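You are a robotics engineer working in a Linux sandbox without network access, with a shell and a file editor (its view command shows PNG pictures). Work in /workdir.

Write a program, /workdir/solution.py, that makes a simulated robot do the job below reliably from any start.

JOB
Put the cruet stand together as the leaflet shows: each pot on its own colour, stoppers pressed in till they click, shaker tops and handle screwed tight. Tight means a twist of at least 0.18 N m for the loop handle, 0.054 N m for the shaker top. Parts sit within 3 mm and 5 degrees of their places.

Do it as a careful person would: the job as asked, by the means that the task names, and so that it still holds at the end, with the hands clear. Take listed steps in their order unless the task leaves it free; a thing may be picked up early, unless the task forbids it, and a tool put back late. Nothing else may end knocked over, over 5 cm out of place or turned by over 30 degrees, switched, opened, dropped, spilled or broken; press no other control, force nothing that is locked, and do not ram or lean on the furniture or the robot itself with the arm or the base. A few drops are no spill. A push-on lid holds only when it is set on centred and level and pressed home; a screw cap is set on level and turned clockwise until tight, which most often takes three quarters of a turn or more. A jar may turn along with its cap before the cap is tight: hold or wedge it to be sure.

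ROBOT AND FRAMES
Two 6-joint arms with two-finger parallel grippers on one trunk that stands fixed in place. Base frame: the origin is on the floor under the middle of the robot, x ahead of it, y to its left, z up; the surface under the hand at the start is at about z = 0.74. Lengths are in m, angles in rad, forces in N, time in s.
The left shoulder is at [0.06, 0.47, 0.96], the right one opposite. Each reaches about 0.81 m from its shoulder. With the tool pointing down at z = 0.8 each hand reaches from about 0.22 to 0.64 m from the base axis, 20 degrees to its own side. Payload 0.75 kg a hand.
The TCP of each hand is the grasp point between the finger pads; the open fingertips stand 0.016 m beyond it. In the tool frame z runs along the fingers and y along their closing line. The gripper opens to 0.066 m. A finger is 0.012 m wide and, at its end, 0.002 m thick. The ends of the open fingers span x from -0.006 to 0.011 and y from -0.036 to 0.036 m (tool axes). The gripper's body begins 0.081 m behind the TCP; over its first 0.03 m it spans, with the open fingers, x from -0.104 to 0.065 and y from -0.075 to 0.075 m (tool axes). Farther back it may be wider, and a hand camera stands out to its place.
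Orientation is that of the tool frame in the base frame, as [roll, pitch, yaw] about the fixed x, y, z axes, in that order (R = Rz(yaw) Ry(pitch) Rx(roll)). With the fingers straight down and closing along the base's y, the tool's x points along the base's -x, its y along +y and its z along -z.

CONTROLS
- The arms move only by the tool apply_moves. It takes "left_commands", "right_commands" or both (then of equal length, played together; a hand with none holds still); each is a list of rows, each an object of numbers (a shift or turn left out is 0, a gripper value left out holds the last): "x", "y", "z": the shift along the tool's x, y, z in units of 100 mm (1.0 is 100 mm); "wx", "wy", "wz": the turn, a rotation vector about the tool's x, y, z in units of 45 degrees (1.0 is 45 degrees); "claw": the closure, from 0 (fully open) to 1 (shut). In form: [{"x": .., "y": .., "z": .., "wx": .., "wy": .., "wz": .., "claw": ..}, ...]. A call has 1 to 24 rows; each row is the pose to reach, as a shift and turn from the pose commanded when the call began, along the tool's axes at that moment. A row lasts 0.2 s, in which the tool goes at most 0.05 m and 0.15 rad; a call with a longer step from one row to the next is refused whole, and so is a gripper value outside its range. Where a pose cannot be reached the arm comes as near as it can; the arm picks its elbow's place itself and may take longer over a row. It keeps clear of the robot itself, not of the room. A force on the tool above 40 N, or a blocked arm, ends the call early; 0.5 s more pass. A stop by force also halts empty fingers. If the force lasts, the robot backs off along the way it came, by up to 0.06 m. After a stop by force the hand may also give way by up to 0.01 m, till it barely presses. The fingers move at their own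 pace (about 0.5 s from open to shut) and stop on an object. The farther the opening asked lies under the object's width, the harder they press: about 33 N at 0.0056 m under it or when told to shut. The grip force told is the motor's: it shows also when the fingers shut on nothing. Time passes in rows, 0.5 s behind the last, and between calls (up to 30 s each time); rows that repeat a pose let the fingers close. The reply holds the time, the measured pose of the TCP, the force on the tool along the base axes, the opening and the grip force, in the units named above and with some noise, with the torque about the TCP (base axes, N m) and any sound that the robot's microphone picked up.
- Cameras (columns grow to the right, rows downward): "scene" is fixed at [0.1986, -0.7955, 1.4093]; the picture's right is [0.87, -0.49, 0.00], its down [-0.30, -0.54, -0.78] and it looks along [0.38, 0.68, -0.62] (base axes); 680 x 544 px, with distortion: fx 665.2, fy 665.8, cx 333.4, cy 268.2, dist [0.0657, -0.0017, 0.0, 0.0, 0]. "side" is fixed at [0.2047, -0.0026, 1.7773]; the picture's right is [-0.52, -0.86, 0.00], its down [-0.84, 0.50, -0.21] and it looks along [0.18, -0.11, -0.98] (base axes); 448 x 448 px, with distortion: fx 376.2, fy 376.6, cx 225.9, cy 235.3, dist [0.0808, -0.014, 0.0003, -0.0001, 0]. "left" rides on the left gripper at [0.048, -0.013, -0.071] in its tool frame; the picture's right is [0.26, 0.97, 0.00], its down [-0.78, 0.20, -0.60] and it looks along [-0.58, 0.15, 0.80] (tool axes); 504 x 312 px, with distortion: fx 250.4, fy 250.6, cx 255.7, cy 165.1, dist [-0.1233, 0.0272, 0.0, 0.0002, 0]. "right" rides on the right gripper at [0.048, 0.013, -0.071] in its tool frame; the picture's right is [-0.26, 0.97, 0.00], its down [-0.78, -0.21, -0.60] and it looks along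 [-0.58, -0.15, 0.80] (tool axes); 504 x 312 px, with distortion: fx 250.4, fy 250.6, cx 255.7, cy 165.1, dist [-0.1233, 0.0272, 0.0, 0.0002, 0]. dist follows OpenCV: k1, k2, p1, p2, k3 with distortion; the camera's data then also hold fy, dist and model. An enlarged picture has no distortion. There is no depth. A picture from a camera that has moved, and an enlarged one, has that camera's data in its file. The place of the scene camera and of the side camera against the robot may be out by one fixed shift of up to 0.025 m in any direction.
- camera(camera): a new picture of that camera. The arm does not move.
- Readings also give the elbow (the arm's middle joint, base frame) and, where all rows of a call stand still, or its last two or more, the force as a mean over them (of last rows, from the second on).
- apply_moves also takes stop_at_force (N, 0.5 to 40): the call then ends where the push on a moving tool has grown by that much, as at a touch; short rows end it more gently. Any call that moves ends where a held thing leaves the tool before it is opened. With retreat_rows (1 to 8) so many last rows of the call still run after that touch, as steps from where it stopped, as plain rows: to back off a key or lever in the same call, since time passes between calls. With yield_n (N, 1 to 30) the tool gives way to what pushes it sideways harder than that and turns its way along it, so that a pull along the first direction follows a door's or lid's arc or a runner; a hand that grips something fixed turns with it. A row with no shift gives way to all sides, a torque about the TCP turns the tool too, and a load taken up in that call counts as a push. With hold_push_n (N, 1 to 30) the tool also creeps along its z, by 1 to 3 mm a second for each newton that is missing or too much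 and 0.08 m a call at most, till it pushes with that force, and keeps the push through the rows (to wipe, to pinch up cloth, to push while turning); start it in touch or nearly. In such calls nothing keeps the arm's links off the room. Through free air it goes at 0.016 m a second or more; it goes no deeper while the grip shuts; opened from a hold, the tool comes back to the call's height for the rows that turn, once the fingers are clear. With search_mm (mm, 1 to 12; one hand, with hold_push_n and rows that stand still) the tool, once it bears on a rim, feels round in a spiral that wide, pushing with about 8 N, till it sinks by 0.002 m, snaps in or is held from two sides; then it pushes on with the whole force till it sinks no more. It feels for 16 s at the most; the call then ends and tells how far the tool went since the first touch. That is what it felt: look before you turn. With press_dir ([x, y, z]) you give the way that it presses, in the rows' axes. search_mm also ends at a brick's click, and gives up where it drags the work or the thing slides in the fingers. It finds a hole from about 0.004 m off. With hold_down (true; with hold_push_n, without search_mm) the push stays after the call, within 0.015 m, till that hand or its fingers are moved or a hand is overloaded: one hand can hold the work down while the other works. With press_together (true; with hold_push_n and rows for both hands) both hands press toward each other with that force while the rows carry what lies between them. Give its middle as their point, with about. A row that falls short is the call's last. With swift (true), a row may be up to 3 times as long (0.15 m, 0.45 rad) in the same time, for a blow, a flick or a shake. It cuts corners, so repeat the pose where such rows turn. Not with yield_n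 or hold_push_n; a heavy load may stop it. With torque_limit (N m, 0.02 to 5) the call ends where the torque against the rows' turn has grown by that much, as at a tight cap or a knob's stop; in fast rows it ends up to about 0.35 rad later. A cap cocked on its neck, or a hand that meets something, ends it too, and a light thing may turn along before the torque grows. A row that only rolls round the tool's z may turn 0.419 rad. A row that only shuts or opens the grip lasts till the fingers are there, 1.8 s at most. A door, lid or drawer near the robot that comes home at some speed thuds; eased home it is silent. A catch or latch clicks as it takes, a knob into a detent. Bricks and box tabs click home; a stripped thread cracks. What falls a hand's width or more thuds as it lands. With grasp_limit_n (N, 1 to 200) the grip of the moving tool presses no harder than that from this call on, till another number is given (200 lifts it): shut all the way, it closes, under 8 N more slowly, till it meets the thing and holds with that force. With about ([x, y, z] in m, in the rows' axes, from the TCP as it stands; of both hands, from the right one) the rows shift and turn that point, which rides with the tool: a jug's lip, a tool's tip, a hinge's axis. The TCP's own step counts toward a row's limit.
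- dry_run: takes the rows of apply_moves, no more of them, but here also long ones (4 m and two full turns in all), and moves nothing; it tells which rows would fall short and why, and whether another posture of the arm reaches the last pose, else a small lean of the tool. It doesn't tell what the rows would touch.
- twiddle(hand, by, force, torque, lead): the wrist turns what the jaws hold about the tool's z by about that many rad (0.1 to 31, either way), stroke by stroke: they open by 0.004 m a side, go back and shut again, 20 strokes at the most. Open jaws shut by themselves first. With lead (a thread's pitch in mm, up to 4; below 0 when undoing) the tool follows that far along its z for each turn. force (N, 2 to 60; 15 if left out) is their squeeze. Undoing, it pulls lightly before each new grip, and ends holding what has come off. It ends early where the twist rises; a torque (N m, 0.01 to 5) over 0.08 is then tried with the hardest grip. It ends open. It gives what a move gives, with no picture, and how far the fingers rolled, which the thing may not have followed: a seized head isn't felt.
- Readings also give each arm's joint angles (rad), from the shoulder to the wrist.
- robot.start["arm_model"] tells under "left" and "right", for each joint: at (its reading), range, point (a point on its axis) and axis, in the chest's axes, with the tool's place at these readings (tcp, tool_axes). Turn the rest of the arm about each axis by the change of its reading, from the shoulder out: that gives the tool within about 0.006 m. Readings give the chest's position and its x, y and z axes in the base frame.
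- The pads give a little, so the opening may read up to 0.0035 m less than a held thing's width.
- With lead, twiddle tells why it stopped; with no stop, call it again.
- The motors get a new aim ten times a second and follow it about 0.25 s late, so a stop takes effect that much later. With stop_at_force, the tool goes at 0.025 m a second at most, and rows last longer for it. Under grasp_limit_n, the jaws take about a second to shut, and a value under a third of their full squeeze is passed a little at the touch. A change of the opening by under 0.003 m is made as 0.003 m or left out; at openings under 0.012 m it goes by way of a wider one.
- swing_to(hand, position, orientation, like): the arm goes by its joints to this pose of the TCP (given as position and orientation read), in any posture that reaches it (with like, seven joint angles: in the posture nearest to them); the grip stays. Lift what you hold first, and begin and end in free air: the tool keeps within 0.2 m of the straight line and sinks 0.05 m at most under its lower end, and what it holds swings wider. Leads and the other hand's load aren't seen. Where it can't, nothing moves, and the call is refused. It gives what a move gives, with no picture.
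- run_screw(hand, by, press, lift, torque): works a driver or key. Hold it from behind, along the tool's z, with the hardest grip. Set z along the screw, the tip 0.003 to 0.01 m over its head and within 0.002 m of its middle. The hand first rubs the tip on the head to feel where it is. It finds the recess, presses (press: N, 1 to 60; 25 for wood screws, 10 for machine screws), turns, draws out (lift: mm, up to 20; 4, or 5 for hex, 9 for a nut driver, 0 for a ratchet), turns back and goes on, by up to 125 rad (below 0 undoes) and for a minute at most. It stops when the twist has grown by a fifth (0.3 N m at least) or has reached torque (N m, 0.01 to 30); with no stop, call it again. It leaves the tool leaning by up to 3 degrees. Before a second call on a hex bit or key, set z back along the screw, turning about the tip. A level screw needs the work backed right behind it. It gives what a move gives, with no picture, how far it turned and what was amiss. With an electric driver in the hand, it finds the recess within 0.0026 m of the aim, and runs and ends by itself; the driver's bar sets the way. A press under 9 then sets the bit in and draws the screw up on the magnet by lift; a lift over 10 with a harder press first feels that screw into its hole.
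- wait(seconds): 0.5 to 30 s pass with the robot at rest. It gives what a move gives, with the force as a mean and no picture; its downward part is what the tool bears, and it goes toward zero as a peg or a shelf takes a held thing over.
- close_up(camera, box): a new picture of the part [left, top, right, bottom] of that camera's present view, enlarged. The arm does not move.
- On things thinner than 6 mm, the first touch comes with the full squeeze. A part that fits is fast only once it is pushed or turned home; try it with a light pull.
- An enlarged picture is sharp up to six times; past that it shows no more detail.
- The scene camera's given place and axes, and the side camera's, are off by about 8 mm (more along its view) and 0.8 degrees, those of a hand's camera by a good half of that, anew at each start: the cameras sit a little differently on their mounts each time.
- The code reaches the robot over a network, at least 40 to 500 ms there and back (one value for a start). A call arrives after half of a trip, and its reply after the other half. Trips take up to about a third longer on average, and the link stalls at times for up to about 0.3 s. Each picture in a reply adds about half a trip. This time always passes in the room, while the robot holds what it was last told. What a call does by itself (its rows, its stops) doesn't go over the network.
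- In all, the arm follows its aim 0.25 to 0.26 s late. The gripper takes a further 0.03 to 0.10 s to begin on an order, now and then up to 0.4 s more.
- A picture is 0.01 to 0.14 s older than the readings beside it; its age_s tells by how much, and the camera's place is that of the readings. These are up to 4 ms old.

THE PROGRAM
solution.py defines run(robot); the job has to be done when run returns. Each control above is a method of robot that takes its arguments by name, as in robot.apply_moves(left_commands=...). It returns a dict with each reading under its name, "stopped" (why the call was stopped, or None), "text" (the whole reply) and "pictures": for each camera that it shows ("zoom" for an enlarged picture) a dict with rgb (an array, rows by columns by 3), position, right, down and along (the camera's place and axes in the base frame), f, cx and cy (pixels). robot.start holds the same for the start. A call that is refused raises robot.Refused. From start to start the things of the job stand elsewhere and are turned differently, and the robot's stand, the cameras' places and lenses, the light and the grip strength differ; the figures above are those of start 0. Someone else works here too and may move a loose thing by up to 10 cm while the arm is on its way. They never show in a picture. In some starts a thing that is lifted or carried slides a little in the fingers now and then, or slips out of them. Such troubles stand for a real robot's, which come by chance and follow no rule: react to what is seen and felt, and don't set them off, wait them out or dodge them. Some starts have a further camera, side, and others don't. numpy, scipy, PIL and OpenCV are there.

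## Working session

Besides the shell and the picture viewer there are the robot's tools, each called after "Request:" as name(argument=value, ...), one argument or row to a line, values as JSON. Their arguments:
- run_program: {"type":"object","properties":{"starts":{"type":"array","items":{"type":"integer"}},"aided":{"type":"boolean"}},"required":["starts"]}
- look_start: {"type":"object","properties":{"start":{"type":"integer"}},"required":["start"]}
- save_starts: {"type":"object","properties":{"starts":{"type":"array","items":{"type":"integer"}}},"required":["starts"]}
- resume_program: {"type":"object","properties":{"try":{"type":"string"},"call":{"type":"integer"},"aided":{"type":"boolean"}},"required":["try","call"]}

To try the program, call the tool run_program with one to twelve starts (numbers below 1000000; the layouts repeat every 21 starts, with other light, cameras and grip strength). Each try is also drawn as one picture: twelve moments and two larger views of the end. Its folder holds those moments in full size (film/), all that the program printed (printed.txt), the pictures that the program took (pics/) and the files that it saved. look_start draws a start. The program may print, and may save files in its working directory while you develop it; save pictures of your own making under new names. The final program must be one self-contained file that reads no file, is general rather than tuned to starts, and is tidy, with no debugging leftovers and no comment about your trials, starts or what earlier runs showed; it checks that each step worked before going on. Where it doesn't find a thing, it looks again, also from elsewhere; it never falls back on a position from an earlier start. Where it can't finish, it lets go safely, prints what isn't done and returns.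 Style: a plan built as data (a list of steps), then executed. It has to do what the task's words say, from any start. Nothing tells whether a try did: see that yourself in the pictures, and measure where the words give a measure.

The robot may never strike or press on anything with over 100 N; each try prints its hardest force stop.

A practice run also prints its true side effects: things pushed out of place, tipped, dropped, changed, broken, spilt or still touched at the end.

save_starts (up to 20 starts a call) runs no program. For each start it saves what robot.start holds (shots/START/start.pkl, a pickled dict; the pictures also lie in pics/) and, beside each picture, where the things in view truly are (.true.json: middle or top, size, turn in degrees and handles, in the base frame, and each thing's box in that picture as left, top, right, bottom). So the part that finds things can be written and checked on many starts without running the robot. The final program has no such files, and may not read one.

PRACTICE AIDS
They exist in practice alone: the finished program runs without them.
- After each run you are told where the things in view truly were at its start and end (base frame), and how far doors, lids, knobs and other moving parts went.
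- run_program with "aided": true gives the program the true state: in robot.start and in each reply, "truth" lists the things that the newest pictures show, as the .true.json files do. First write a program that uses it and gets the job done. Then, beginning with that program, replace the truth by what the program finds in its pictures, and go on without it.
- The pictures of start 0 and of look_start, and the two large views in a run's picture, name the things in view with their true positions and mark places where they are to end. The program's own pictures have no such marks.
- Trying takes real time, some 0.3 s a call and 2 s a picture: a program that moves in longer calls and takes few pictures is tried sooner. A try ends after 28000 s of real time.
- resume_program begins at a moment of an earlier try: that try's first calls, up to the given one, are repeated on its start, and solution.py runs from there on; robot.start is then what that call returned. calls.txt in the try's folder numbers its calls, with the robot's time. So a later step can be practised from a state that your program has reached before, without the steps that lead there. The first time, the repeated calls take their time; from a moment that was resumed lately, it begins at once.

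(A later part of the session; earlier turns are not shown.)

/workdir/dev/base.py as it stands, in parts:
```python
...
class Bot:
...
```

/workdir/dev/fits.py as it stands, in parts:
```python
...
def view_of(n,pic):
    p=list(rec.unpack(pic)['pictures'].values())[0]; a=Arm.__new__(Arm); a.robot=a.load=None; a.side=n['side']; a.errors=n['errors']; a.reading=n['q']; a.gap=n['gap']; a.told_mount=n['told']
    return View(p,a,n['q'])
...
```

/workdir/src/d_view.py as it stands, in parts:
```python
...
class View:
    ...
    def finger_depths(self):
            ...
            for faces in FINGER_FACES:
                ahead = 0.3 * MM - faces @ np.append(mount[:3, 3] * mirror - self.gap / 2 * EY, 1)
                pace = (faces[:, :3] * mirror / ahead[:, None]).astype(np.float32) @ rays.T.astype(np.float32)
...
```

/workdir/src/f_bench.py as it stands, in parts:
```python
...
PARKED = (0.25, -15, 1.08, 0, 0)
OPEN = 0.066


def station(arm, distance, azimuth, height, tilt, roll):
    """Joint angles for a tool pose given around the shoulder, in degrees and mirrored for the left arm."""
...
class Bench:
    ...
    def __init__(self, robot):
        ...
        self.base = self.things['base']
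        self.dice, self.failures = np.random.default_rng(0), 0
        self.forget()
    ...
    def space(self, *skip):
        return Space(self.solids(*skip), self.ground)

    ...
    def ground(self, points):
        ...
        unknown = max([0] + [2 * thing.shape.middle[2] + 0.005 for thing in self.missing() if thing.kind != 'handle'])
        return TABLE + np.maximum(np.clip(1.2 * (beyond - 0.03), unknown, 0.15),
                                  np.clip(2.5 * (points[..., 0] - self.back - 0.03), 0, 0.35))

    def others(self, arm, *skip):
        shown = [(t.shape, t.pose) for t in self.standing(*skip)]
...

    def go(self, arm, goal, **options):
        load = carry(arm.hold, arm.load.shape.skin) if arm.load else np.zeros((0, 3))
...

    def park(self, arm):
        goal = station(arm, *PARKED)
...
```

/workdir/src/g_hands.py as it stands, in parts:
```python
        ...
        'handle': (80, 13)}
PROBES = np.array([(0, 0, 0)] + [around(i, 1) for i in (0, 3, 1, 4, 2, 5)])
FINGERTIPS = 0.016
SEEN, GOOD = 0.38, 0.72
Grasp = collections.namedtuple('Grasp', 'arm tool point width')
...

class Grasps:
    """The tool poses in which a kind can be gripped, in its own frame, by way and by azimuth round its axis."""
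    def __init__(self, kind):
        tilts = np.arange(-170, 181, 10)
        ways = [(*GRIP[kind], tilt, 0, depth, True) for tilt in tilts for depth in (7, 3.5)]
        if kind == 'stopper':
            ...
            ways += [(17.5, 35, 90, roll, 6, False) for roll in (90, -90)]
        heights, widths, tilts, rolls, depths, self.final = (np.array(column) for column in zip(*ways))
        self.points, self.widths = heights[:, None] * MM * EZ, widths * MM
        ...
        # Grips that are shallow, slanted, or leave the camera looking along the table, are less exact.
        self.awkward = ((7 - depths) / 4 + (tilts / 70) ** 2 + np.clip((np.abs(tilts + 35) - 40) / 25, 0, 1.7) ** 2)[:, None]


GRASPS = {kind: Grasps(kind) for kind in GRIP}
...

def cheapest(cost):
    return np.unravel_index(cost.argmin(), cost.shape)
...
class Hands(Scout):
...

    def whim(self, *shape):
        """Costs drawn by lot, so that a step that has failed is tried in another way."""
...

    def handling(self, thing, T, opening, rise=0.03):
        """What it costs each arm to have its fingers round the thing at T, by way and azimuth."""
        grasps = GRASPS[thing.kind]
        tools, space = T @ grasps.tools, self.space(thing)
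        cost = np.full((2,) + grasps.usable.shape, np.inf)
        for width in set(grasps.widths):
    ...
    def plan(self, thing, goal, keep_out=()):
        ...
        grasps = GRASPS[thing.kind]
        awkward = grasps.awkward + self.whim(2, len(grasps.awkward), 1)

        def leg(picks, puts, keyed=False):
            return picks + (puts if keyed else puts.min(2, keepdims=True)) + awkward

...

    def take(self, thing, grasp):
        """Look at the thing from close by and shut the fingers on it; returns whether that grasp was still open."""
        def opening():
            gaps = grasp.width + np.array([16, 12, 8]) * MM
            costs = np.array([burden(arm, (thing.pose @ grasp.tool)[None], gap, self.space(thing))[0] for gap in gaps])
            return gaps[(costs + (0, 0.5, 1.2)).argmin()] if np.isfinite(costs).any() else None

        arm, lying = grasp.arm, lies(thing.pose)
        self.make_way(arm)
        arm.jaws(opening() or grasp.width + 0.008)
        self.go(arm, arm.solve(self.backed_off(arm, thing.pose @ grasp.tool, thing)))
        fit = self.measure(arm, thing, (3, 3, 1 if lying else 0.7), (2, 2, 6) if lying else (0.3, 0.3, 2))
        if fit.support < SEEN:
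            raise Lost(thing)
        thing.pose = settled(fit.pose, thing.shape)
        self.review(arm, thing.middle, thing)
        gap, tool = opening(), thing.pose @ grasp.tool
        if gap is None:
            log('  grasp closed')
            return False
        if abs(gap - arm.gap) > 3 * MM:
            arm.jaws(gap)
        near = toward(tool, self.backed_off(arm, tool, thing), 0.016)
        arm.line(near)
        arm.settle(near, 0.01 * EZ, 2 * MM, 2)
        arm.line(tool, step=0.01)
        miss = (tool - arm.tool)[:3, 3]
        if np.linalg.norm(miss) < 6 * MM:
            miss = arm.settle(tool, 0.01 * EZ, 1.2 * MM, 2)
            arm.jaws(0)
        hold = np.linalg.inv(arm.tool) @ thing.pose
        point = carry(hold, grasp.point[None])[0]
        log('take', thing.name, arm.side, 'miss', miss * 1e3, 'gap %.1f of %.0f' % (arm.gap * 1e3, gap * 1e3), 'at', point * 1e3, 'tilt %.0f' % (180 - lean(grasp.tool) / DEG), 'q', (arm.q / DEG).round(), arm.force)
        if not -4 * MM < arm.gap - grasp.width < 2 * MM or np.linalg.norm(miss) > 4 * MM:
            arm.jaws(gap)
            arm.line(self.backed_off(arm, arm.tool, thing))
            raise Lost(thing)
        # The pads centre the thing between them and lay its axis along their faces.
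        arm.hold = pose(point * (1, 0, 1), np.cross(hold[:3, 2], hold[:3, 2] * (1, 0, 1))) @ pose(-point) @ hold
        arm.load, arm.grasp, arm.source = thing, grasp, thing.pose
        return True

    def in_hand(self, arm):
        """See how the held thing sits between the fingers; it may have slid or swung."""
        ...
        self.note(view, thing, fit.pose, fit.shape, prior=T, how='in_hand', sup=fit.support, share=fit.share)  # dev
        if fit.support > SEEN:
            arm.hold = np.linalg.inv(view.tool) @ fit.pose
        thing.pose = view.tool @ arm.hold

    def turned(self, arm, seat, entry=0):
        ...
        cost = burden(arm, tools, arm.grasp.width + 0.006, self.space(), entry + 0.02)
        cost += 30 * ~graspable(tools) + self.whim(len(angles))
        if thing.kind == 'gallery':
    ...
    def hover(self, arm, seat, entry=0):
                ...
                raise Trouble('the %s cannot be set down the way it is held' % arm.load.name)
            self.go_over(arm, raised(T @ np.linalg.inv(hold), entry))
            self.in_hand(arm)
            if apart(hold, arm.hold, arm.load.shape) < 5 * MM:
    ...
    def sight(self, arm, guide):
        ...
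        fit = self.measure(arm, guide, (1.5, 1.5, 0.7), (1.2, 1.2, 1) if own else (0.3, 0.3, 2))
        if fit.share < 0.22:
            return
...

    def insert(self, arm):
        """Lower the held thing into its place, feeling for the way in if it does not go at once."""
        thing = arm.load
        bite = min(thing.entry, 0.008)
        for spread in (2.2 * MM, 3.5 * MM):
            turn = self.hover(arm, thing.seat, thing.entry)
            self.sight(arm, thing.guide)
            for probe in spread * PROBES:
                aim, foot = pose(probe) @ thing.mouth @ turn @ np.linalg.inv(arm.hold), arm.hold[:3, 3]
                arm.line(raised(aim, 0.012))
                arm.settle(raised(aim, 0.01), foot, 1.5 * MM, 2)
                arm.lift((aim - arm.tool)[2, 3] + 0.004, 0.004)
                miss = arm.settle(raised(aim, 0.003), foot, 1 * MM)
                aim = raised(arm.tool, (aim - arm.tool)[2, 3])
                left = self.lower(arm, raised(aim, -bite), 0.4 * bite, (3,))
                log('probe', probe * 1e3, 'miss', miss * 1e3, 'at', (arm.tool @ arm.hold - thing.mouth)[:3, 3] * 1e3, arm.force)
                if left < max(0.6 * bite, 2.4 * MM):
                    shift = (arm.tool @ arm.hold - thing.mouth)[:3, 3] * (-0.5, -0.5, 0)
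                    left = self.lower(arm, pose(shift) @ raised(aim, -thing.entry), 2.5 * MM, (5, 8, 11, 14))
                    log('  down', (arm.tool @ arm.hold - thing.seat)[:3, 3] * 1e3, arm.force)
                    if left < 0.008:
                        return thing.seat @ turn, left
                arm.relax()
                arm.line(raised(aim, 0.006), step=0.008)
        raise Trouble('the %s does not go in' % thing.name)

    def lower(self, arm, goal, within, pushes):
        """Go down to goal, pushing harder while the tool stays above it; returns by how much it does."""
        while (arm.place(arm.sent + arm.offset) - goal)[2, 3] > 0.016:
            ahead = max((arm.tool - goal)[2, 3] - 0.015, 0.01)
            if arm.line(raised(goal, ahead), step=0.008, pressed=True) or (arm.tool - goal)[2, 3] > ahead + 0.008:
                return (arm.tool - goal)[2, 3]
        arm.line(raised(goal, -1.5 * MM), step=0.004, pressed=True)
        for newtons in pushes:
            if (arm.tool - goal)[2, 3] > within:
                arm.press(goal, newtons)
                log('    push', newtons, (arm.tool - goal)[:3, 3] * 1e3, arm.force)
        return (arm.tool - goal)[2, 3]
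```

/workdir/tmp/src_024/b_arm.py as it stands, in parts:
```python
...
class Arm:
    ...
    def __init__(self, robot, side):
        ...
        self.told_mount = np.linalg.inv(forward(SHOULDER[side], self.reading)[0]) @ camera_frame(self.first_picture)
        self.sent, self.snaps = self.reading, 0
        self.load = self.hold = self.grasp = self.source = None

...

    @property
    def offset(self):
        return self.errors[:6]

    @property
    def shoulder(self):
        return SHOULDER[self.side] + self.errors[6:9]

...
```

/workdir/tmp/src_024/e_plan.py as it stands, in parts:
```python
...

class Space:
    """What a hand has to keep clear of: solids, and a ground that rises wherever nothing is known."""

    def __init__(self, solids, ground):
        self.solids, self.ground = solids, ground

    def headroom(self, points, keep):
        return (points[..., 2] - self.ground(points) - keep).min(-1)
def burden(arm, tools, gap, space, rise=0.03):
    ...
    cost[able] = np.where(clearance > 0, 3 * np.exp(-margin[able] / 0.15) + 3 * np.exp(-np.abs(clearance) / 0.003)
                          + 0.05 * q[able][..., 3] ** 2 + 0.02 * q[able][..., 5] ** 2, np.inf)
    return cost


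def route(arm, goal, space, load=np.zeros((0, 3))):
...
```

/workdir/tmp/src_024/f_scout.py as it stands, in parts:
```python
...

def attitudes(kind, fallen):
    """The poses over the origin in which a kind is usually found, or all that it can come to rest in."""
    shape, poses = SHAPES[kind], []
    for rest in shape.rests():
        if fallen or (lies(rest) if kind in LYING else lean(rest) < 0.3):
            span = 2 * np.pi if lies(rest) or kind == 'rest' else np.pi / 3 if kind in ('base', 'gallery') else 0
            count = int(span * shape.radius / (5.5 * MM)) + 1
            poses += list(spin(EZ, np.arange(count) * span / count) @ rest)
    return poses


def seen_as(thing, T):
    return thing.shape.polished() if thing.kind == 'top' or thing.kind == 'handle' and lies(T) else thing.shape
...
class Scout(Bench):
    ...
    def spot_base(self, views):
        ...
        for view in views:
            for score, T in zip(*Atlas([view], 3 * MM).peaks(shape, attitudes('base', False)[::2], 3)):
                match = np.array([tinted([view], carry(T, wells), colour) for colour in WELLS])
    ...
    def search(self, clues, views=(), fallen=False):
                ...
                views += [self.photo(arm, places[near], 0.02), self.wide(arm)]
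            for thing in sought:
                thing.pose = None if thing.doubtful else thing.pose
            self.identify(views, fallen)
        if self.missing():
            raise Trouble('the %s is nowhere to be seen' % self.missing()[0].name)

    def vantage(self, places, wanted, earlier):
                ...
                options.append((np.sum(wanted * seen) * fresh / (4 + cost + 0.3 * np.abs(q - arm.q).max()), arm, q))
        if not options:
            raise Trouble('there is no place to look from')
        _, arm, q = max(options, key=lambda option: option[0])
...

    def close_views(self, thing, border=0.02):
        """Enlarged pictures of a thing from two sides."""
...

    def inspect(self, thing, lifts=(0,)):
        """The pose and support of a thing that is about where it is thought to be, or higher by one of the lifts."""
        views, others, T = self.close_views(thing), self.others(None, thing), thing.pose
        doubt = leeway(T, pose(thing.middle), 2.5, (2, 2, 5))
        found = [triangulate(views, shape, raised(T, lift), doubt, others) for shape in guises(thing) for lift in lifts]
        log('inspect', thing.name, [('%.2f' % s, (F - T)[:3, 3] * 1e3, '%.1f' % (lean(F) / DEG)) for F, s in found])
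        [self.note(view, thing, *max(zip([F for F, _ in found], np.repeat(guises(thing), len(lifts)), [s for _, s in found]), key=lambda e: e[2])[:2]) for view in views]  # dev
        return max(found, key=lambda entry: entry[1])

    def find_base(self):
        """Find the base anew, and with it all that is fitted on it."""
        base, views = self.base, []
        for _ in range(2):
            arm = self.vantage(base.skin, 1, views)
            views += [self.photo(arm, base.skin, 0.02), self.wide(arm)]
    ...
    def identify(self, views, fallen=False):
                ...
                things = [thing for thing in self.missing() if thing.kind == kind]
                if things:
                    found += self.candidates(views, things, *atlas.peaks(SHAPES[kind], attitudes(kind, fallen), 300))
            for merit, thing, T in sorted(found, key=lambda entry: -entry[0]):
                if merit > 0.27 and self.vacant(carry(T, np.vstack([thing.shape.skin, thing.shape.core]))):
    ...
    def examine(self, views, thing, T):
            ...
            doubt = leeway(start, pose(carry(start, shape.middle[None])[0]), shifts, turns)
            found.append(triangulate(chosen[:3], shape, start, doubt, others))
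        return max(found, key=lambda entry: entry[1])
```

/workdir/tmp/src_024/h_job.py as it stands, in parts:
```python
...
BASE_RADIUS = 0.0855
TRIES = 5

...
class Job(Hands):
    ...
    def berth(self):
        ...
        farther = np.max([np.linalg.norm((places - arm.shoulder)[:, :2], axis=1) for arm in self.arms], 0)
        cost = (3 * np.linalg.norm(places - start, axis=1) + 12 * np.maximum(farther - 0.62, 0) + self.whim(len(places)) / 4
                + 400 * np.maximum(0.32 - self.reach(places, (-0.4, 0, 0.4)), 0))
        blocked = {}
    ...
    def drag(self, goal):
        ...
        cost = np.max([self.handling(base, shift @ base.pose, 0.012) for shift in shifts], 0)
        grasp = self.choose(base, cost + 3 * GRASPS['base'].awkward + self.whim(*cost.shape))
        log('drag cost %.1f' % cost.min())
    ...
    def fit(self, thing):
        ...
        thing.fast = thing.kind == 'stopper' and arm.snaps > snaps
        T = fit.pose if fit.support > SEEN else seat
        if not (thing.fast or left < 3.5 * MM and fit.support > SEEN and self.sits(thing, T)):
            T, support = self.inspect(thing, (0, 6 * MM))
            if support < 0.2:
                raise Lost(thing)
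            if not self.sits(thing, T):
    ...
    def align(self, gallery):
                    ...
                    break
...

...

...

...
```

View /workdir/tmp/m.png

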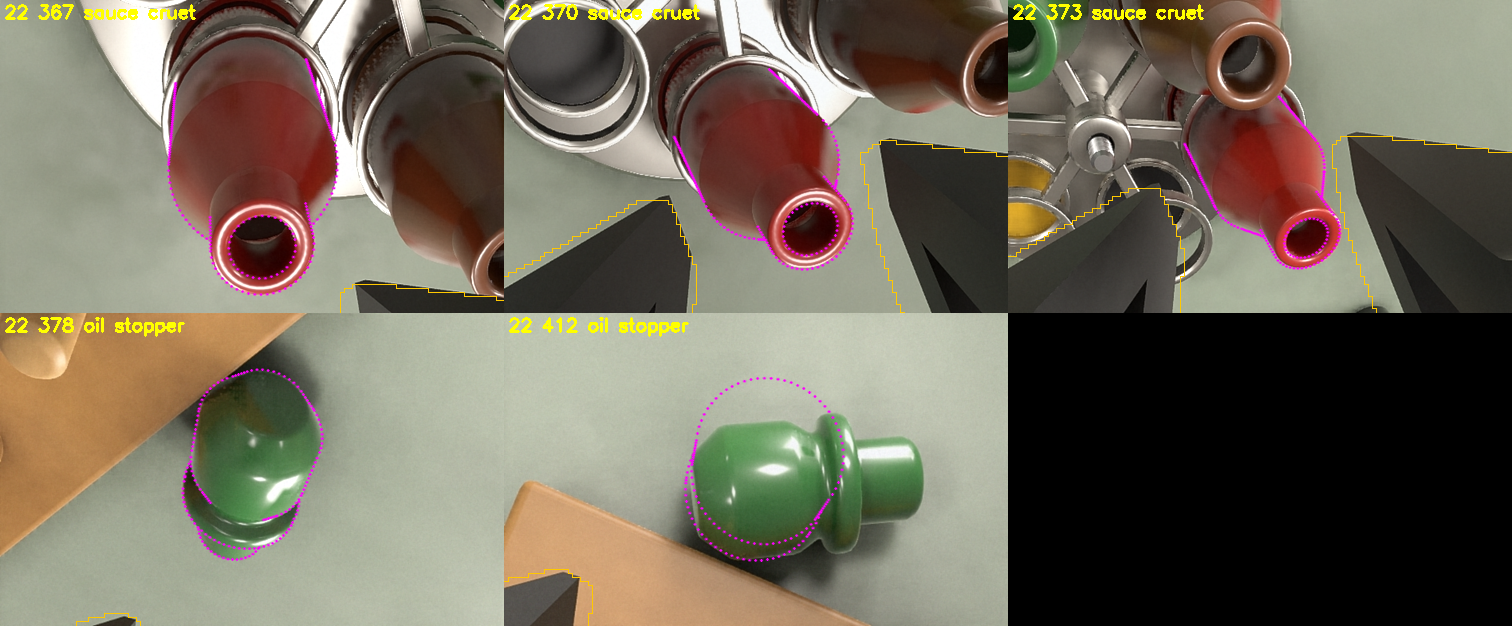

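```bash
cd /workdir && cat > tmp/e1.py <<'EOF'
import sys; sys.path.insert(0,'/workdir/dev'); from ed import *
# bias
sub(B,"        self.sent, self.snaps = self.reading, 0\n","        self.sent, self.snaps, self.biases = self.reading, 0, []\n")
sub(B,"""    @property
    def q(self):""","""    @property
    def pads(self):
        \"\"\"The middle between the pads in the tool frame, as held things have shown it.\"\"\"
        return EY * np.median(self.biases or 0)

    @property
    def q(self):""")
sub(D,"np.append(mount[:3, 3] * mirror - self.gap / 2 * EY, 1)","np.append((mount[:3, 3] - self.arm.pads) * mirror - self.gap / 2 * EY, 1)")
# taboo
between(E,"class Space:","    def headroom",'''class Space:
    """What a hand keeps clear of: solids, a ground that rises where nothing is known, and poses that have failed."""

    def __init__(self, solids, ground, shunned):
        self.solids, self.ground, self.shunned = solids, ground, shunned

''')
sub(E,"""0.02 * q[able][..., 5] ** 2, np.inf)
""","""0.02 * q[able][..., 5] ** 2, np.inf)
    for failed in space.shunned if able.any() else ():
        cost[able] += 5 * np.exp(-((gap_between(failed, tools[able]) / np.repeat([0.03, 0.6], 3)) ** 2).sum(-1))
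""")
sub(F,"self.dice, self.failures = np.random.default_rng(0), 0","self.dice, self.failures, self.attempt, self.shunned = np.random.default_rng(0), 0, np.eye(4), []")
sub(F,"Space(self.solids(*skip), self.ground)","Space(self.solids(*skip), self.ground, self.shunned)")
between(F,"        return TABLE + np.maximum(np.clip(1.2","    def others",'''        walls = np.clip(2.5 * (points[..., 0] - self.back - 0.03), 0, 0.35) + PLINTH[1] * (points[..., 0] < PLINTH[0])
        return TABLE + np.maximum(np.clip(1.2 * (beyond - 0.03), unknown, 0.15), walls)

''')
sub(F,"OPEN = 0.066\n","OPEN = 0.066\n# How far the robot's own plinth reaches ahead, and how high it stands over the table.\nPLINTH = (0.195, 0.1)\n")
between(F,"    def go(self","    def park",'''    def way(self, arm, goal):
        return route(arm, goal, self.space(), carry(arm.hold, arm.load.shape.skin) if arm.load else np.zeros((0, 3)))

    def go(self, arm, goal):
        stopped = arm.follow(self.way(arm, goal))
        if stopped or np.linalg.norm((arm.tool - arm.place(goal))[:3, 3]) > 0.015:
            raise Trouble('the %s arm was held up on its way' % arm.side)

''')
between(G,"    def whim","    def handling","")
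sub(G,"awkward = grasps.awkward + self.whim(2, len(grasps.awkward), 1)\n","")
sub(G,"""GRASPS[thing.kind]
        
        def leg""","""GRASPS[thing.kind]

        def leg""")
sub(G,"keepdims=True)) + awkward","keepdims=True)) + grasps.awkward")
sub(G," + self.whim(len(angles))","")
sub(H," + self.whim(len(places)) / 4\n","\n")
sub(H,"GRASPS['base'].awkward + self.whim(*cost.shape))","GRASPS['base'].awkward)")
sub(H,"self.choose(gallery, cost + self.whim(*cost.shape))","self.choose(gallery, cost)")
sub(H,"cheapest(cost + self.whim(*cost.shape))","cheapest(cost)")
sub(H,"""        arm, goal = self.arms[side], tools[way, azimuth]
""","""        arm, goal = self.arms[side], tools[way, azimuth]
        self.attempt = goal
""")
sub(H,"reached, self.failures = index, 0","reached, self.failures, self.shunned = index, 0, []")
sub(H,"""                trouble, self.failures = error, self.failures + 1
""","""                trouble, self.failures = error, self.failures + 1
                self.shunned.append(self.attempt)
""")
sub(H,"TRIES = 5","TRIES = 7")
# grasps
sub(G,"PROBES = np.array([(0, 0, 0)] + [around(i, 1) for i in (0, 3, 1, 4, 2, 5)])",
'''# Height, width and roll of the hand for further grips, good enough to get a thing out of a tight spot.
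MAKESHIFTS = {'stopper': ((13, 21, 0), (17.5, 35, 90), (17.5, 35, -90)), 'handle': ((55, 15, 0), (LOOP_HEIGHT, 50, 0))}
# Sideways offsets at which a part is offered to its place, in rounds with a fresh look before each.
PROBES = [np.array([(0, 0, 0)] + [around(i, radius) for i in range(first, 6, 2)]) * MM
          for radius in (2.2, 3.5) for first in (0, 1)]''')
between(G,"        ways = [(*GRIP[kind]","        heights, widths",'''        ways = [(*GRIP[kind], 0, tilt, depth, True) for tilt in tilts for depth in (7, 3.5)]
        if kind in LYING:
            level_with = [tilt for tilt in tilts if 45 < abs(tilt) < 135]
            ways += [(*grip, tilt, depth, False) for grip in ((*GRIP[kind], 0), *MAKESHIFTS[kind])
                     for tilt in ([90] if grip[2] else level_with) for depth in (5, -1)]
''')
sub(G,"heights, widths, tilts, rolls, depths, self.final","heights, widths, rolls, tilts, depths, self.final")
sub(G,"""0, 1.7) ** 2)[:, None]
""","""0, 1.7) ** 2)[:, None]
        self.awkward += 1.0 * ~self.final[:, None]
""")
between(G,"    def take(self","    def in_hand",'''    def take(self, thing, grasp):
        """Look at the thing from close by and shut the fingers on it; returns whether that grasp was still open."""
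        def opening():
            gaps = grasp.width + np.array([16, 12, 8]) * MM
            costs = np.array([burden(arm, (thing.pose @ grasp.tool)[None], gap, self.space(thing))[0] for gap in gaps])
            return gaps[(costs + (0, 0.5, 1.2)).argmin()] if np.isfinite(costs).any() else None

        arm, lying, expected = grasp.arm, lies(thing.pose), thing.pose
        self.attempt = expected @ grasp.tool
        self.make_way(arm)
        arm.jaws(opening() or grasp.width + 0.008)
        self.go(arm, arm.solve(self.backed_off(arm, self.attempt, thing)))
        fit = self.measure(arm, thing, (3, 3, 1 if lying else 0.7), (2, 2, 6) if lying else (0.3, 0.3, 2))
        if not seen(thing, fit.support):
            raise Lost(thing)
        thing.pose = settled(fit.pose, thing.shape)
        self.review(arm, thing.middle, thing)
        gap, tool = opening(), thing.pose @ grasp.tool @ pose(-arm.pads)
        if gap is None or apart(expected, thing.pose, thing.shape) > 0.012:
            log('  grasp closed')
            return False
        if abs(gap - arm.gap) > 3 * MM:
            arm.jaws(gap)
        near = toward(tool, self.backed_off(arm, tool, thing), 0.016)
        arm.line(near)
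        miss = arm.settle(near, 0.01 * EZ, 2 * MM, 2)
        if np.linalg.norm(miss) < 6 * MM:
            arm.line(tool, step=0.01)
            miss = (tool - arm.tool)[:3, 3]
        if np.linalg.norm(miss) < 6 * MM:
            miss = arm.settle(tool, 0.01 * EZ, 1.2 * MM, 2)
        if np.linalg.norm(miss) > 4 * MM:
            log('miss', miss * 1e3, arm.force)
            arm.line(self.backed_off(arm, arm.tool, thing))
            raise Trouble('the fingers do not get round the %s' % thing.name)
        arm.jaws(0)
        hold = np.linalg.inv(arm.tool) @ thing.pose
        point = carry(hold, grasp.point[None])[0]
        log('take', thing.name, arm.side, 'miss', miss * 1e3, 'gap %.1f of %.0f' % (arm.gap * 1e3, gap * 1e3), 'at', point * 1e3, 'tilt %.0f' % (180 - lean(grasp.tool) / DEG), 'q', (arm.q / DEG).round(), arm.force)
        if not -4.5 * MM < arm.gap - grasp.width < 2 * MM:
            arm.jaws(gap)
            arm.line(self.backed_off(arm, arm.tool, thing))
            raise Lost(thing)
        # The pads centre the thing between them and lay its axis along their faces, or square to them.
        axis = hold[:3, 2]
        laid = unit(axis * ((1, 0, 1) if abs(axis[1]) < 0.7 else EY))
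        arm.hold = pose(point * (1, 0, 1) + arm.pads, np.cross(axis, laid)) @ pose(-point) @ hold
        arm.load, arm.grasp, arm.source = thing, grasp, thing.pose
        return True

''')
sub(G,"""        if fit.support > SEEN:
            arm.hold = np.linalg.inv(view.tool) @ fit.pose
""","""        if seen(thing, fit.support):
            arm.hold = np.linalg.inv(view.tool) @ fit.pose
            arm.biases += [carry(arm.hold, arm.grasp.point[None])[0, 1]] * int(fit.support > 0.6)
""")
sub(G,"SEEN, GOOD = 0.38, 0.72","GOOD = 0.72")
sub(G,"""class Grasps:""",'''def seen(thing, support):
    """Whether a fit can be believed; the outline of a small thing more easily finds some edges by chance."""
    return support > (0.3 if thing.shape.radius > 0.06 else 0.42)


class Grasps:''')
sub(G,"""        if fit.support < SEEN:
            raise Lost(thing)
        thing.pose = settled(fit.pose, thing.shape)

    def let_go""","""        if not seen(thing, fit.support):
            raise Lost(thing)
        thing.pose = settled(fit.pose, thing.shape)

    def let_go""")
sub(G,"""        if fit.support < SEEN:
            raise Lost(guide)""","""        if not seen(guide, fit.support):
            raise Lost(guide)""")
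sub(G,"if fit.share < 0.22:","if fit.share < (0.25 if own else 0.14):")
sub(G,"""            self.go_over(arm, raised(T @ np.linalg.inv(hold), entry))
""","""            self.attempt = T @ np.linalg.inv(hold)
            self.go_over(arm, raised(self.attempt, entry))
""")
between(G,"    def insert(self",None,'''    def insert(self, arm):
        """Lower the held thing into its place, feeling for the way in; returns its seat and how far it is above."""
        thing = arm.load
        bite = min(thing.entry, 0.008)
        for probes in PROBES:
            turn = self.hover(arm, thing.seat, thing.entry)
            self.sight(arm, thing.guide)
            for probe in probes:
                aim, foot = pose(probe) @ thing.mouth @ turn @ np.linalg.inv(arm.hold), arm.hold[:3, 3]
                arm.line(raised(aim, 0.012))
                arm.settle(raised(aim, 0.01), foot, 1.5 * MM, 2)
                arm.lift((aim - arm.tool)[2, 3] + 0.004, 0.004)
                arm.settle(raised(aim, 0.003), foot, 1 * MM)
                aim = raised(arm.tool, (aim - arm.tool)[2, 3])
                log('probe', probe * 1e3, 'from', (arm.tool @ arm.hold - thing.mouth)[:3, 3] * 1e3)
                entered = self.lower(arm, raised(aim, -bite), 0.4 * bite, (3,)) < max(0.6 * bite, 2.4 * MM)
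                log('  at', (arm.tool @ arm.hold - thing.mouth)[:3, 3] * 1e3, arm.force)
                if entered:
                    shift = (arm.tool @ arm.hold - thing.mouth)[:3, 3] * (-0.5, -0.5, 0)
                    left = self.lower(arm, pose(shift) @ raised(aim, -thing.entry), 2.5 * MM, (8, 11, 14))
                    log('  down', (arm.tool @ arm.hold - thing.seat)[:3, 3] * 1e3, arm.force)
                    if left < 0.008:
                        return thing.seat @ turn, left
                arm.relax()
                arm.line(raised(aim, 0.006), step=0.008)
                if entered:
                    break
        raise Lost(thing.guide)

    def lower(self, arm, goal, within, pushes):
        """Go down to goal, never aiming far below the tool, and push it home; returns how far it stays above."""
        left = (arm.tool - goal)[2, 3]
        while left > 0.012:
            stopped = arm.line(raised(goal, left - 0.011), step=0.008, pressed=True)
            before, left = left, (arm.tool - goal)[2, 3]
            if stopped or before - left < 2.5 * MM:
                return left
        arm.line(raised(goal, -1.5 * MM), step=0.004, pressed=True)
        for newtons in pushes:
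            if within < (arm.tool - goal)[2, 3] < 0.009:
                arm.press(goal, newtons)
                log('    push', newtons, (arm.tool - goal)[:3, 3] * 1e3, arm.force)
        return (arm.tool - goal)[2, 3]
''')
sub(H,"""        T = fit.pose if fit.support > SEEN else seat
        if not (thing.fast or left < 3.5 * MM and fit.support > SEEN and self.sits(thing, T)):
            T, support = self.inspect(thing, (0, 6 * MM))
            if support < 0.2:
                raise Lost(thing)""","""        T = fit.pose if seen(thing, fit.support) else seat
        if not (thing.fast or left < 3.5 * MM and seen(thing, fit.support) and self.sits(thing, T)):
            T, support = self.inspect(thing, (0, 6 * MM))
            if not seen(thing, support + 0.1):
                raise Lost(thing)""")
sub(H,"if fit.support < SEEN:\n                    raise Lost(gallery)","if not seen(gallery, fit.support):\n                    raise Lost(gallery)")
EOF
python3 tmp/e1.py; grep -n "SEEN\|whim" src/*.py; sed -n '/== fit salt shaker/,$p' runs/024_start26/log.txt | cut -c1-200 | grep -v "push\|press" | tail -42
```

```text
[666 1004] probe [0. 0. 0.] miss [-0.41 -0.63  0.84] at [-0.54  2.73 -6.6 ] [ 0.  -0.4  0.2]
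[672 1010]   down [-0.02  2.83 10.04] [ 0.9 -2.6  4. ]
[679 1017] probe [3.5 0.  0. ] miss [-0.13  0.19  0.23] at [ 3.33 -1.71 -1.6 ] [ 1.3 -2.3  6.8]
[686 1024] probe [-3.5  0.   0. ] miss [0.81 0.08 0.07] at [-5.76  1.53 -8.56] [ 0.  -1.2  1.6]
[692 1030]   down [-0.54 -0.16 11.42] [-4.1  6.1 10.9]
[699 1038] probe [1.75 3.03 0.  ] miss [-0.08  0.61  0.62] at [ 2.24  0.43 -6.71] [ 1.  -1.   3.1]
[705 1043]   down [0.51 4.61 9.98] [ 4.7 -6.5  0.8]
[712 1051] probe [-1.75 -3.03  0.  ] miss [-0.38  0.77 -0.17] at [-0.32 -4.48 -1.04] [ 0.3 -1.7  7.5]
[718 1057] probe [-1.75  3.03  0.  ] miss [-0.73  0.18  0.25] at [-0.3   1.74 -8.39] [-0.3  0.5  1.2]
[724 1063]   down [ 1.9   0.14 10.83] [-1.5  2.8  8.6]
[729 1068] probe [ 1.75 -3.03  0.  ] miss [ 0.37  0.84 -1.45] at [ 2.61 -4.51 -5.59] [0.5 1.  4.3]
[730 1069]   down [ 8.13 -5.27 29.21] [1.4 0.5 8.8]
[732 1071] TROUBLE Trouble('the salt shaker does not go in')
[737 1079] in_hand salt shaker sup 0.45 share 0.89  [ 5.17 -1.51  3.74] [-1.05 -3.03 -0.09] | sup 0.47 share 0.87  [-14.18   3.55   0.5 ] [ 5.98 15.31 -0.19] |
[740 1081] in_hand salt shaker sup 0.50 share 0.89  [ 1.6  -0.35  0.46] [-0.41 -1.8   0.2 ] | sup 0.28 share 0.88  [-16.87   6.64  -5.84] [ 5.82 15.88 -0.35] |
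[748 1090] measure salt shaker sup 0.07 share 1.00  [-7.19 -3.84 -0.17] [0.18 0.46 0.02]
[748 1090] TROUBLE Lost('the salt shaker is not where it was expected')
[752 1093] search 0 missing ['salt shaker'] doubtful [('second top', np.float64(0.42), True)]
[771 1129]   found salt shaker 0.61 [623.37  93.1  770.04] 0
[771 1129] search 1 missing ['second top'] doubtful []
[782 1150] search 2 missing ['second top'] doubtful []
[794 1173] search 3 missing ['second top'] doubtful []
[805 1189] search 4 missing ['second top'] doubtful []
[816 1207] search 5 missing ['second top'] doubtful []
[827 1226] search 6 missing ['second top'] doubtful []
[840 1252] TROUBLE Trouble('the second top is nowhere to be seen')
[844 1257] search 0 missing ['second top'] doubtful []
[855 1273] search 1 missing ['second top'] doubtful []
[865 1284] search 2 missing ['second top'] doubtful []
[876 1302] search 3 missing ['second top'] doubtful []
[886 1314] search 4 missing ['second top'] doubtful []
[898 1335] search 5 missing ['second top'] doubtful []
[910 1358] search 6 missing ['second top'] doubtful []
[922 1381] TROUBLE Trouble('the second top is nowhere to be seen')
[926 1386] search 0 missing ['second top'] doubtful []
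[937 1406] search 1 missing ['second top'] doubtful []
[947 1417] search 2 missing ['second top'] doubtful []
[959 1443] search 3 missing ['second top'] doubtful []
[971 1462] search 4 missing ['second top'] doubtful []
[983 1485] search 5 missing ['second top'] doubtful []
[993 1498] search 6 missing ['second top'] doubtful []
[1004 1516] TROUBLE Trouble('the second top is nowhere to be seen')
```

```bash
cd /workdir && cat > tmp/e1.py <<'EOF'
import sys; sys.path.insert(0,'/workdir/dev'); from ed import *
between(S,"def attitudes(kind","def seen_as",'''def attitudes(kind, fallen):
    """For the way in which a kind is usually found, or for all that it can rest in, its poses over the origin."""
    shape = SHAPES[kind]
    for rest in shape.rests():
        if fallen or (lies(rest) if kind in LYING else lean(rest) < 0.3):
            span = 2 * np.pi if lies(rest) or kind == 'rest' else np.pi / 3 if kind in ('base', 'gallery') else 0
            count = int(span * shape.radius / (5.5 * MM)) + 1
            yield spin(EZ, np.arange(count) * span / count) @ rest


''')
sub(S,"attitudes('base', False)[::2]","next(attitudes('base', False))[::2]")
sub(S,"""                if things:
                    found += self.candidates(views, things, *atlas.peaks(SHAPES[kind], attitudes(kind, fallen), 300))
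""","""                for poses in attitudes(kind, fallen) if things else ():
                    found += self.candidates(views, things, *atlas.peaks(SHAPES[kind], poses, 300))
""")
sub(S,"""        if self.missing():
            raise Trouble('the %s is nowhere""","""        for thing in sought:
            thing.doubtful = False
        if self.missing():
            raise Trouble('the %s is nowhere""")
EOF
python3 tmp/e1.py
cat >> dev/harness.py <<'EOF'
def views_of(run,a,b):
    """job as at the last state before call a, and the views of calls a..b"""
    import glob,rec
    n=max(k for k in (int(f.split('_')[-1][:-4]) for f in glob.glob(f'/workdir/runs/{run}/state_*.pkl')) if k<=a)
    j=restore(run,n); out=[]; txt=open(f'/workdir/runs/{run}/log.txt').read(); i=int(txt.split('RESUME ')[1].split()[0]) if 'RESUME' in txt else 0
    j.__dict__.setdefault('shunned',[])
    for arm in j.arms: arm.__dict__.setdefault('biases',[])
    for name,k,r in rec.read(run):
        if name in('note','start') or 'refused' in r: continue
        i+=1
        if i>b: break
        if 'left_position' in r:
            for arm in j.arms: arm.read(r)
        if i>=a and name in('camera','close_up'):
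            j.robot.n=i; out.append(View(list(rec.unpack(r)['pictures'].values())[0],j.arms[k['camera']=='right']))
    return j,out
EOF
cat > tmp/t5.py <<'EOF'
import sys,time; sys.path[:0]=['/workdir/dev']
from harness import *; from dv import draw,mont
j,V=views_of('024_start26',752,840); t=j.things['second top']; T=t.pose; print(len(V),t.middle)
LOG[:]=[print]
ims=[]
for v in V:
    if v.clear(v.project(t.middle)):
        r=[triangulate([v],sh,T,leeway(T,T,(3,3,.7),1),j.others(None,t))[1] for sh in guises(t)]
        print(v.number,'f %.0f'%v.focal[0],'merit %.2f'%v.merit(t.middle),np.round(r,2),'tint %.2f'%tinted([v],carry(T,t.shape.core),'metal').mean())
        u=v.project(t.middle); k=int(.035/v.pixel(t.middle)); im=draw(v,[(t.shape,T)],blind=False)
        ims.append(cv2.resize(cv2.getRectSubPix(im,(2*k,2*k),tuple(u)),(240,240)))
mont(ims,6,'tmp/m.png')
for n in (6,10,len(V)):
    t.pose=None; t0=time.time(); j.identify(V[:n],True); print(n,t.pose is not None and t.middle,time.time()-t0)
    A=Atlas(V[:n]); s,P=A.peaks(t.shape,next(attitudes('top',False)),300); d=np.linalg.norm((P-T)[:,:3,3],axis=1); print('rank',d.argmin(),d.min(),s[d.argmin()],s[:5]); so=standout(V[:n],t.shape,P,'metal'); print(so[d.argmin()],np.sort(s*so)[::-1][:8],(s*so)[d.argmin()])
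    print(j.examine(V[:n],t,P[d.argmin()])[1])
EOF
OMP_NUM_THREADS=1 python3 tmp/t5.py
```

```text
30 [ 0.32 -0.28  0.75]
757 f 755 merit 3.55 [0.54 0.46] tint 0.59
760 f 839 merit 3.08 [0.49 0.42] tint 0.56
  found second top 0.43 [ 317.93 -284.    749.9 ] 0
6 [ 0.32 -0.28  0.75] 0.6004927158355713
rank 1 0.0012872755862050188 0.38212112 [0.46 0.38 0.28 0.27 0.21]
0.7608809854464216 [0.35 0.29 0.19 0.18 0.16 0.1  0.1  0.1 ] 0.29074869124332364
0.4951792685340785
  found second top 0.43 [ 317.93 -284.    749.9 ] 0
10 [ 0.32 -0.28  0.75] 0.8520553112030029
rank 0 0.0012872755862050188 0.38212112 [0.38 0.37 0.32 0.28 0.26]
0.7608809854464216 [0.29 0.21 0.17 0.16 0.16 0.14 0.13 0.12] 0.29074869124332364
0.4951792685340785
  found second top 0.43 [ 317.93 -284.    749.9 ] 0
30 [ 0.32 -0.28  0.75] 1.368800163269043
rank 1 0.0012872755862050188 0.38212112 [0.57 0.38 0.36 0.33 0.27]
0.7608809854464216 [0.41 0.29 0.17 0.16 0.14 0.13 0.13 0.12] 0.29074869124332364
0.4951792685340785
```

View /workdir/tmp/m.png

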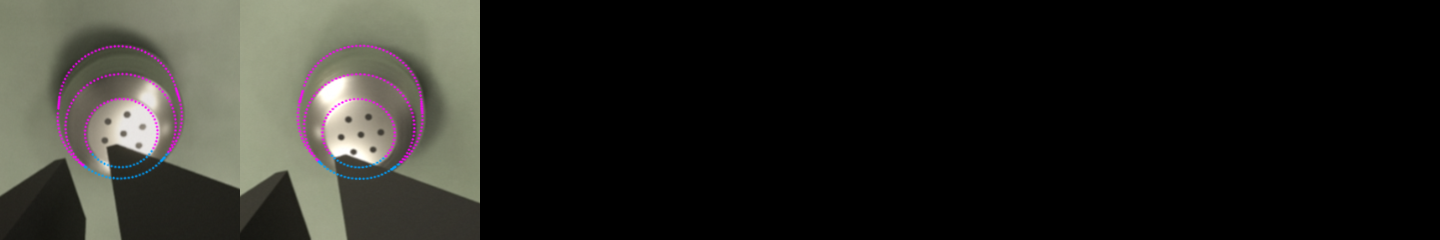

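```bash
cd /workdir && cat > tmp/e1.py <<'EOF'
import sys; sys.path.insert(0,'/workdir/dev'); from ed import *
sub(S,"""            found.append(triangulate(chosen[:3], shape, start, doubt, others))
""","""            found += [triangulate(chosen[:3], guise, start, doubt, others) for guise in guises(thing)]
""")
between(S,"        if not options:\n","    def close_views",'''        for _, arm, q in sorted(options, key=lambda option: -option[0])[:6]:
            try:
                self.way(arm, q)
            except Trouble:
                continue
            self.make_way(arm)
            self.go(arm, q)
            return arm
        raise Trouble('there is no place to look from')

''')
between(S,"    def inspect(self","    def find_base",'''    def inspect(self, thing, lifts=(0,)):
        """The pose and support of a thing that is about where it is thought to be, or higher by one of the lifts."""
        views, others, found = self.close_views(thing), self.others(None, thing), []
        yaws = np.zeros(1) if thing.shape.round else np.arange(-40, 41, 20 if thing.kind == 'handle' else 8) * DEG
        for lift in lifts:
            for T in raised(thing.pose, lift) @ spin(EZ, yaws):
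                doubt = leeway(T, pose(thing.middle), 2.5, (2, 2, 10))
                found += [(*triangulate(views, shape, T, doubt, others), shape) for shape in guises(thing)]
        T, support, shape = max(found, key=lambda entry: entry[1])
        log('inspect', thing.name, '%.2f' % support, 'P' * shape.shiny, (T - thing.pose)[:3, 3] * 1e3, gap_between(thing.pose, T)[3:] / DEG)
        [self.note(view, thing, T, shape, prior=thing.pose, how='inspect') for view in views]  # dev
        return T, support

''')
between(H,"    def relocate(self","    def carry_out",'''    def relocate(self, thing):
        """Find the stand anew if the thing is part of it; any other thing is marked as missing."""
        if thing is self.base or thing.fitted:
            self.find_base()
        if thing.fitted:
            T, support = self.inspect(thing)
            if seen(thing, support):
                thing.pose = plumb(T, grip_point(thing), thing.pose[2, 3])
        elif thing is not self.base:
            self.clue, thing.pose = thing.middle, None

''')
EOF
python3 tmp/e1.py; cat dev/xp.py | head -40; sed -n 1,30p tmp/det_21.txt
```

```text
"""dev harness: truth-initialised bench"""
import sys,os; sys.path[:0]=['/workdir/src','/workdir/dev']
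from f_bench import *; from rec import Rec
import pickle,time
np.set_printoptions(precision=2,suppress=True,linewidth=220)
START=int(os.getcwd().split('start')[-1]) if 'start' in os.getcwd() else -1
NAMES={'cruet base':'base','spacer collar':'collar','ring gallery':'gallery','mustard crock':'crock','mustard liner':'liner','mustard lid':'lid','loop handle':'handle','shaker top':'first top'}
_log=None
def log(*a):
    global _log
    _log=_log or open('log.txt','a'); print(*a,file=_log,flush=True)
def layout_truth(s):
    import dv,rec
    L=rec.read(dv.RUNS[21+s%21]); truth={}
    for l in L:
        for t in l[2].get('truth',[]): truth[NAMES.get(t['name'],t['name'])]=t
    return truth
KINDS={n:k for n,k,c in KIT}
def tpose(t): return pose([*t['centre'][:2],TABLE],[0,0,(t['yaw']+90)*DEG])
def calibrate(b,T0):
    spot=Spot(T0,[.05,.05,.0003,.002,.002,.2]); sh=SHAPES['base']; views=[]; base=T0[:3,3]+[0,0,.017]
    for a in b.arms:
        a.line(raised(a.tool,max(0,1.02-a.tool[2,3])),.04); a.follow(station(a,*PARKED))
    for a in b.arms:
        Q,cost=b.viewpoints(a,base,.3,4000); T=a.place(Q); Q=Q[(T[:,2,3]>.9)&(T[:,0,3]<base[0]-.03)&(np.abs(Q[:,3])<1.4)]
        pick=[int(Q[:,5].argmax())]
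        while len(pick)<6: pick.append(int(np.linalg.norm((Q[:,None]-Q[pick])*[3,1,1,1.5,1.5,1],axis=2).min(1).argmax()))
        up=lambda q:q-[0,.25,0,0,0,0]
        for k,i in enumerate(sorted(pick,key=lambda i:Q[i,5]*(1 if a.side=='left' else -1))):
            a.follow([up(a.q),up(Q[i]),Q[i]],rest=1); k=min(k,3)
            v=b.photo(a,carry(spot.pose,sh.skin),(.04,.025,.012,.008)[k]); views.append(v)
            spread=np.repeat([[.02,.06],[.012,.04],[.006,.02],[.004,.012]][k],3)
            ray=np.linalg.inv(spot.pose)[:3,:3]@unit(spot.pose[:3,3]-v.eye)
            c=slide(v,sh,[spot.pose@pose(turn=ray*x) for x in ((-.07,0,.07) if k<2 else (0,))],np.diag((spread*[1,1,1,.01,.01,.01])**2),.04)
            C=np.diag(spread**2); f=Fit(v,sh,c[0][1],C,reach=5*MM); f=Fit(v,sh,f.pose,C,prior=c[0][1]); b.rig.add(spot,f); b.rig.solve()
        a.follow([up(a.q),station(a,*PARKED)])
    for it in range(2):
        b.rig.sights=[]
        for v in views:
            f=Fit(v.refresh(),sh,spot.pose,np.diag(np.repeat([.004,.012],3)**2),reach=2*MM); b.rig.add(spot,f)
base 0.22 0.15 0.13 0.07 0.06 0.06 0.06 0.06
spot [-18.5  -8.5   0. ]
base 0.19 0.07 0.06 0.06 0.05 0.05 0.05 0.05
base 0.39 0.07 0.07 0.07 0.06 0.06 0.06 0.06
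calibrate [0.75 0.74 0.78 0.74 0.79 0.77 0.76 0.76 0.8  0.79 0.73 0.75] [ 1.36  1.24  0.96  0.74  1.81  1.4   5.85  3.8   3.8  15.01  1.53  1.99] [ 0.63 -0.09  0.74] [ 1.22 -0.13 -0.33 -3.77 -1.57 -3.95 -8.05  3.5  -1.42  0.49  2.24  2.59 -0.61  0.11  0.03] [ -0.3    0.2   -0.23   0.76  -3.81   1.34 -13.97  -1.42  -0.43   1.92  -0.37   6.85  -0.34   0.12   0.09]
  rival first top 0.46 [ 0.51 -0.25]
  rival collar 0.36 [0.38 0.49]
  rival handle 0.32 [0.38 0.01]
  rival sauce stopper 0.32 [0.44 0.39]
  rival sauce stopper 0.32 [0.46 0.4 ]
  rival vinegar stopper 0.28 [0.47 0.28]
  rival vinegar stopper 0.28 [0.47 0.27]
missing []
```

```bash
cd /workdir && mkdir -p tmp/det_old && cp tmp/det_*.pkl tmp/det_old/ && sed -i 's/a.robot=a.load=None;/a.robot=a.load=None; a.biases=[];/' dev/fits.py && cat > dev/detall.sh <<'EOF'
export OMP_NUM_THREADS=1; (python3 dev/det2.py 21 22 23 24 25 26 27 28 29 30 31 > tmp/o1.txt 2>&1 & python3 dev/det2.py 32 33 34 35 36 37 38 39 40 41 > tmp/o2.txt 2>&1; wait); cat tmp/o1.txt tmp/o2.txt | cut -c1-260
EOF
time bash dev/detall.sh
```

```text
21 39s bias [ 0.7 -0.1  0. ] mad 1.1 ['sauce cruet 2mm 0d m0.38']
22 38s bias [0.7 1.3 0.2] mad 1.0 []
23 39s bias [ 0.8 -0.4  0. ] mad 1.3 ['second top 1mm 0d m0.40']
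24 37s bias [0.5 0.4 0. ] mad 1.2 ['vinegar stopper 2mm 7d m0.55']
25 40s bias [ 0.8  0.  -0.1] mad 1.2 ['handle 53mm 73d m0.34']
26 33s bias [ 0.9  0.5 -0. ] mad 1.1 ['oil cruet 3mm 0d m0.37', 'vinegar cruet 2mm 0d m0.34', 'sauce cruet 2mm 0d m0.43', 'liner 2mm 0d m0.42', 'handle 1mm 0d m0.41']
27 41s bias [0.2 0.5 0.1] mad 1.0 ['oil stopper 1mm 0d m0.39', 'first top 268mm 0d m0.58', 'second top 268mm 0d m0.41', 'handle NONE']
28 41s bias [-0.6  0.   0. ] mad 1.3 ['lid 1mm 0d m0.39']
29 35s bias [-0.2  0.1  0.1] mad 0.9 ['second top 1mm 0d m0.40', 'handle 2mm 0d m0.42']
30 38s bias [ 1.6 -0.2 -0. ] mad 1.1 ['handle 4mm 2d m0.45']
31 37s bias [-0.5  0.1  0. ] mad 1.0 ['oil cruet 1mm 0d m0.40', 'handle 2mm 2d m0.43']
32 38s bias [ 0.2 -0.3  0.1] mad 1.0 ['collar 1mm 0d m0.40', 'second top 0mm 0d m0.43', 'handle 3mm 0d m0.42']
33 36s bias [1.  0.3 0. ] mad 1.4 ['handle 2mm 1d m0.36']
34 35s bias [0.5 1.  0.2] mad 0.8 ['crock 1mm 0d m0.37']
35 40s bias [0.4 0.  0.1] mad 1.2 []
36 37s bias [ 0.2 -0.5  0. ] mad 1.3 ['crock 5mm 0d m0.74']
37 37s bias [ 0.8 -0.4  0. ] mad 0.9 []
38 47s bias [ 0.3 -0.2  0. ] mad 1.1 []
39 39s bias [-0.6 -1.1  0.1] mad 1.4 ['collar 1mm 0d m0.42', 'second top 2mm 0d m0.37']
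40 31s bias [0.1 0.2 0. ] mad 0.7 ['collar 0mm 0d m0.40', 'second top 0mm 0d m0.43']
41 40s bias [-0.7 -0.4  0. ] mad 1.1 ['collar 0mm 0d m0.37', 'second top 2mm 0d m0.38', 'handle 6mm 4d m0.42']
real	6m59.628s
user	13m8.522s
sys	0m1.473s
```

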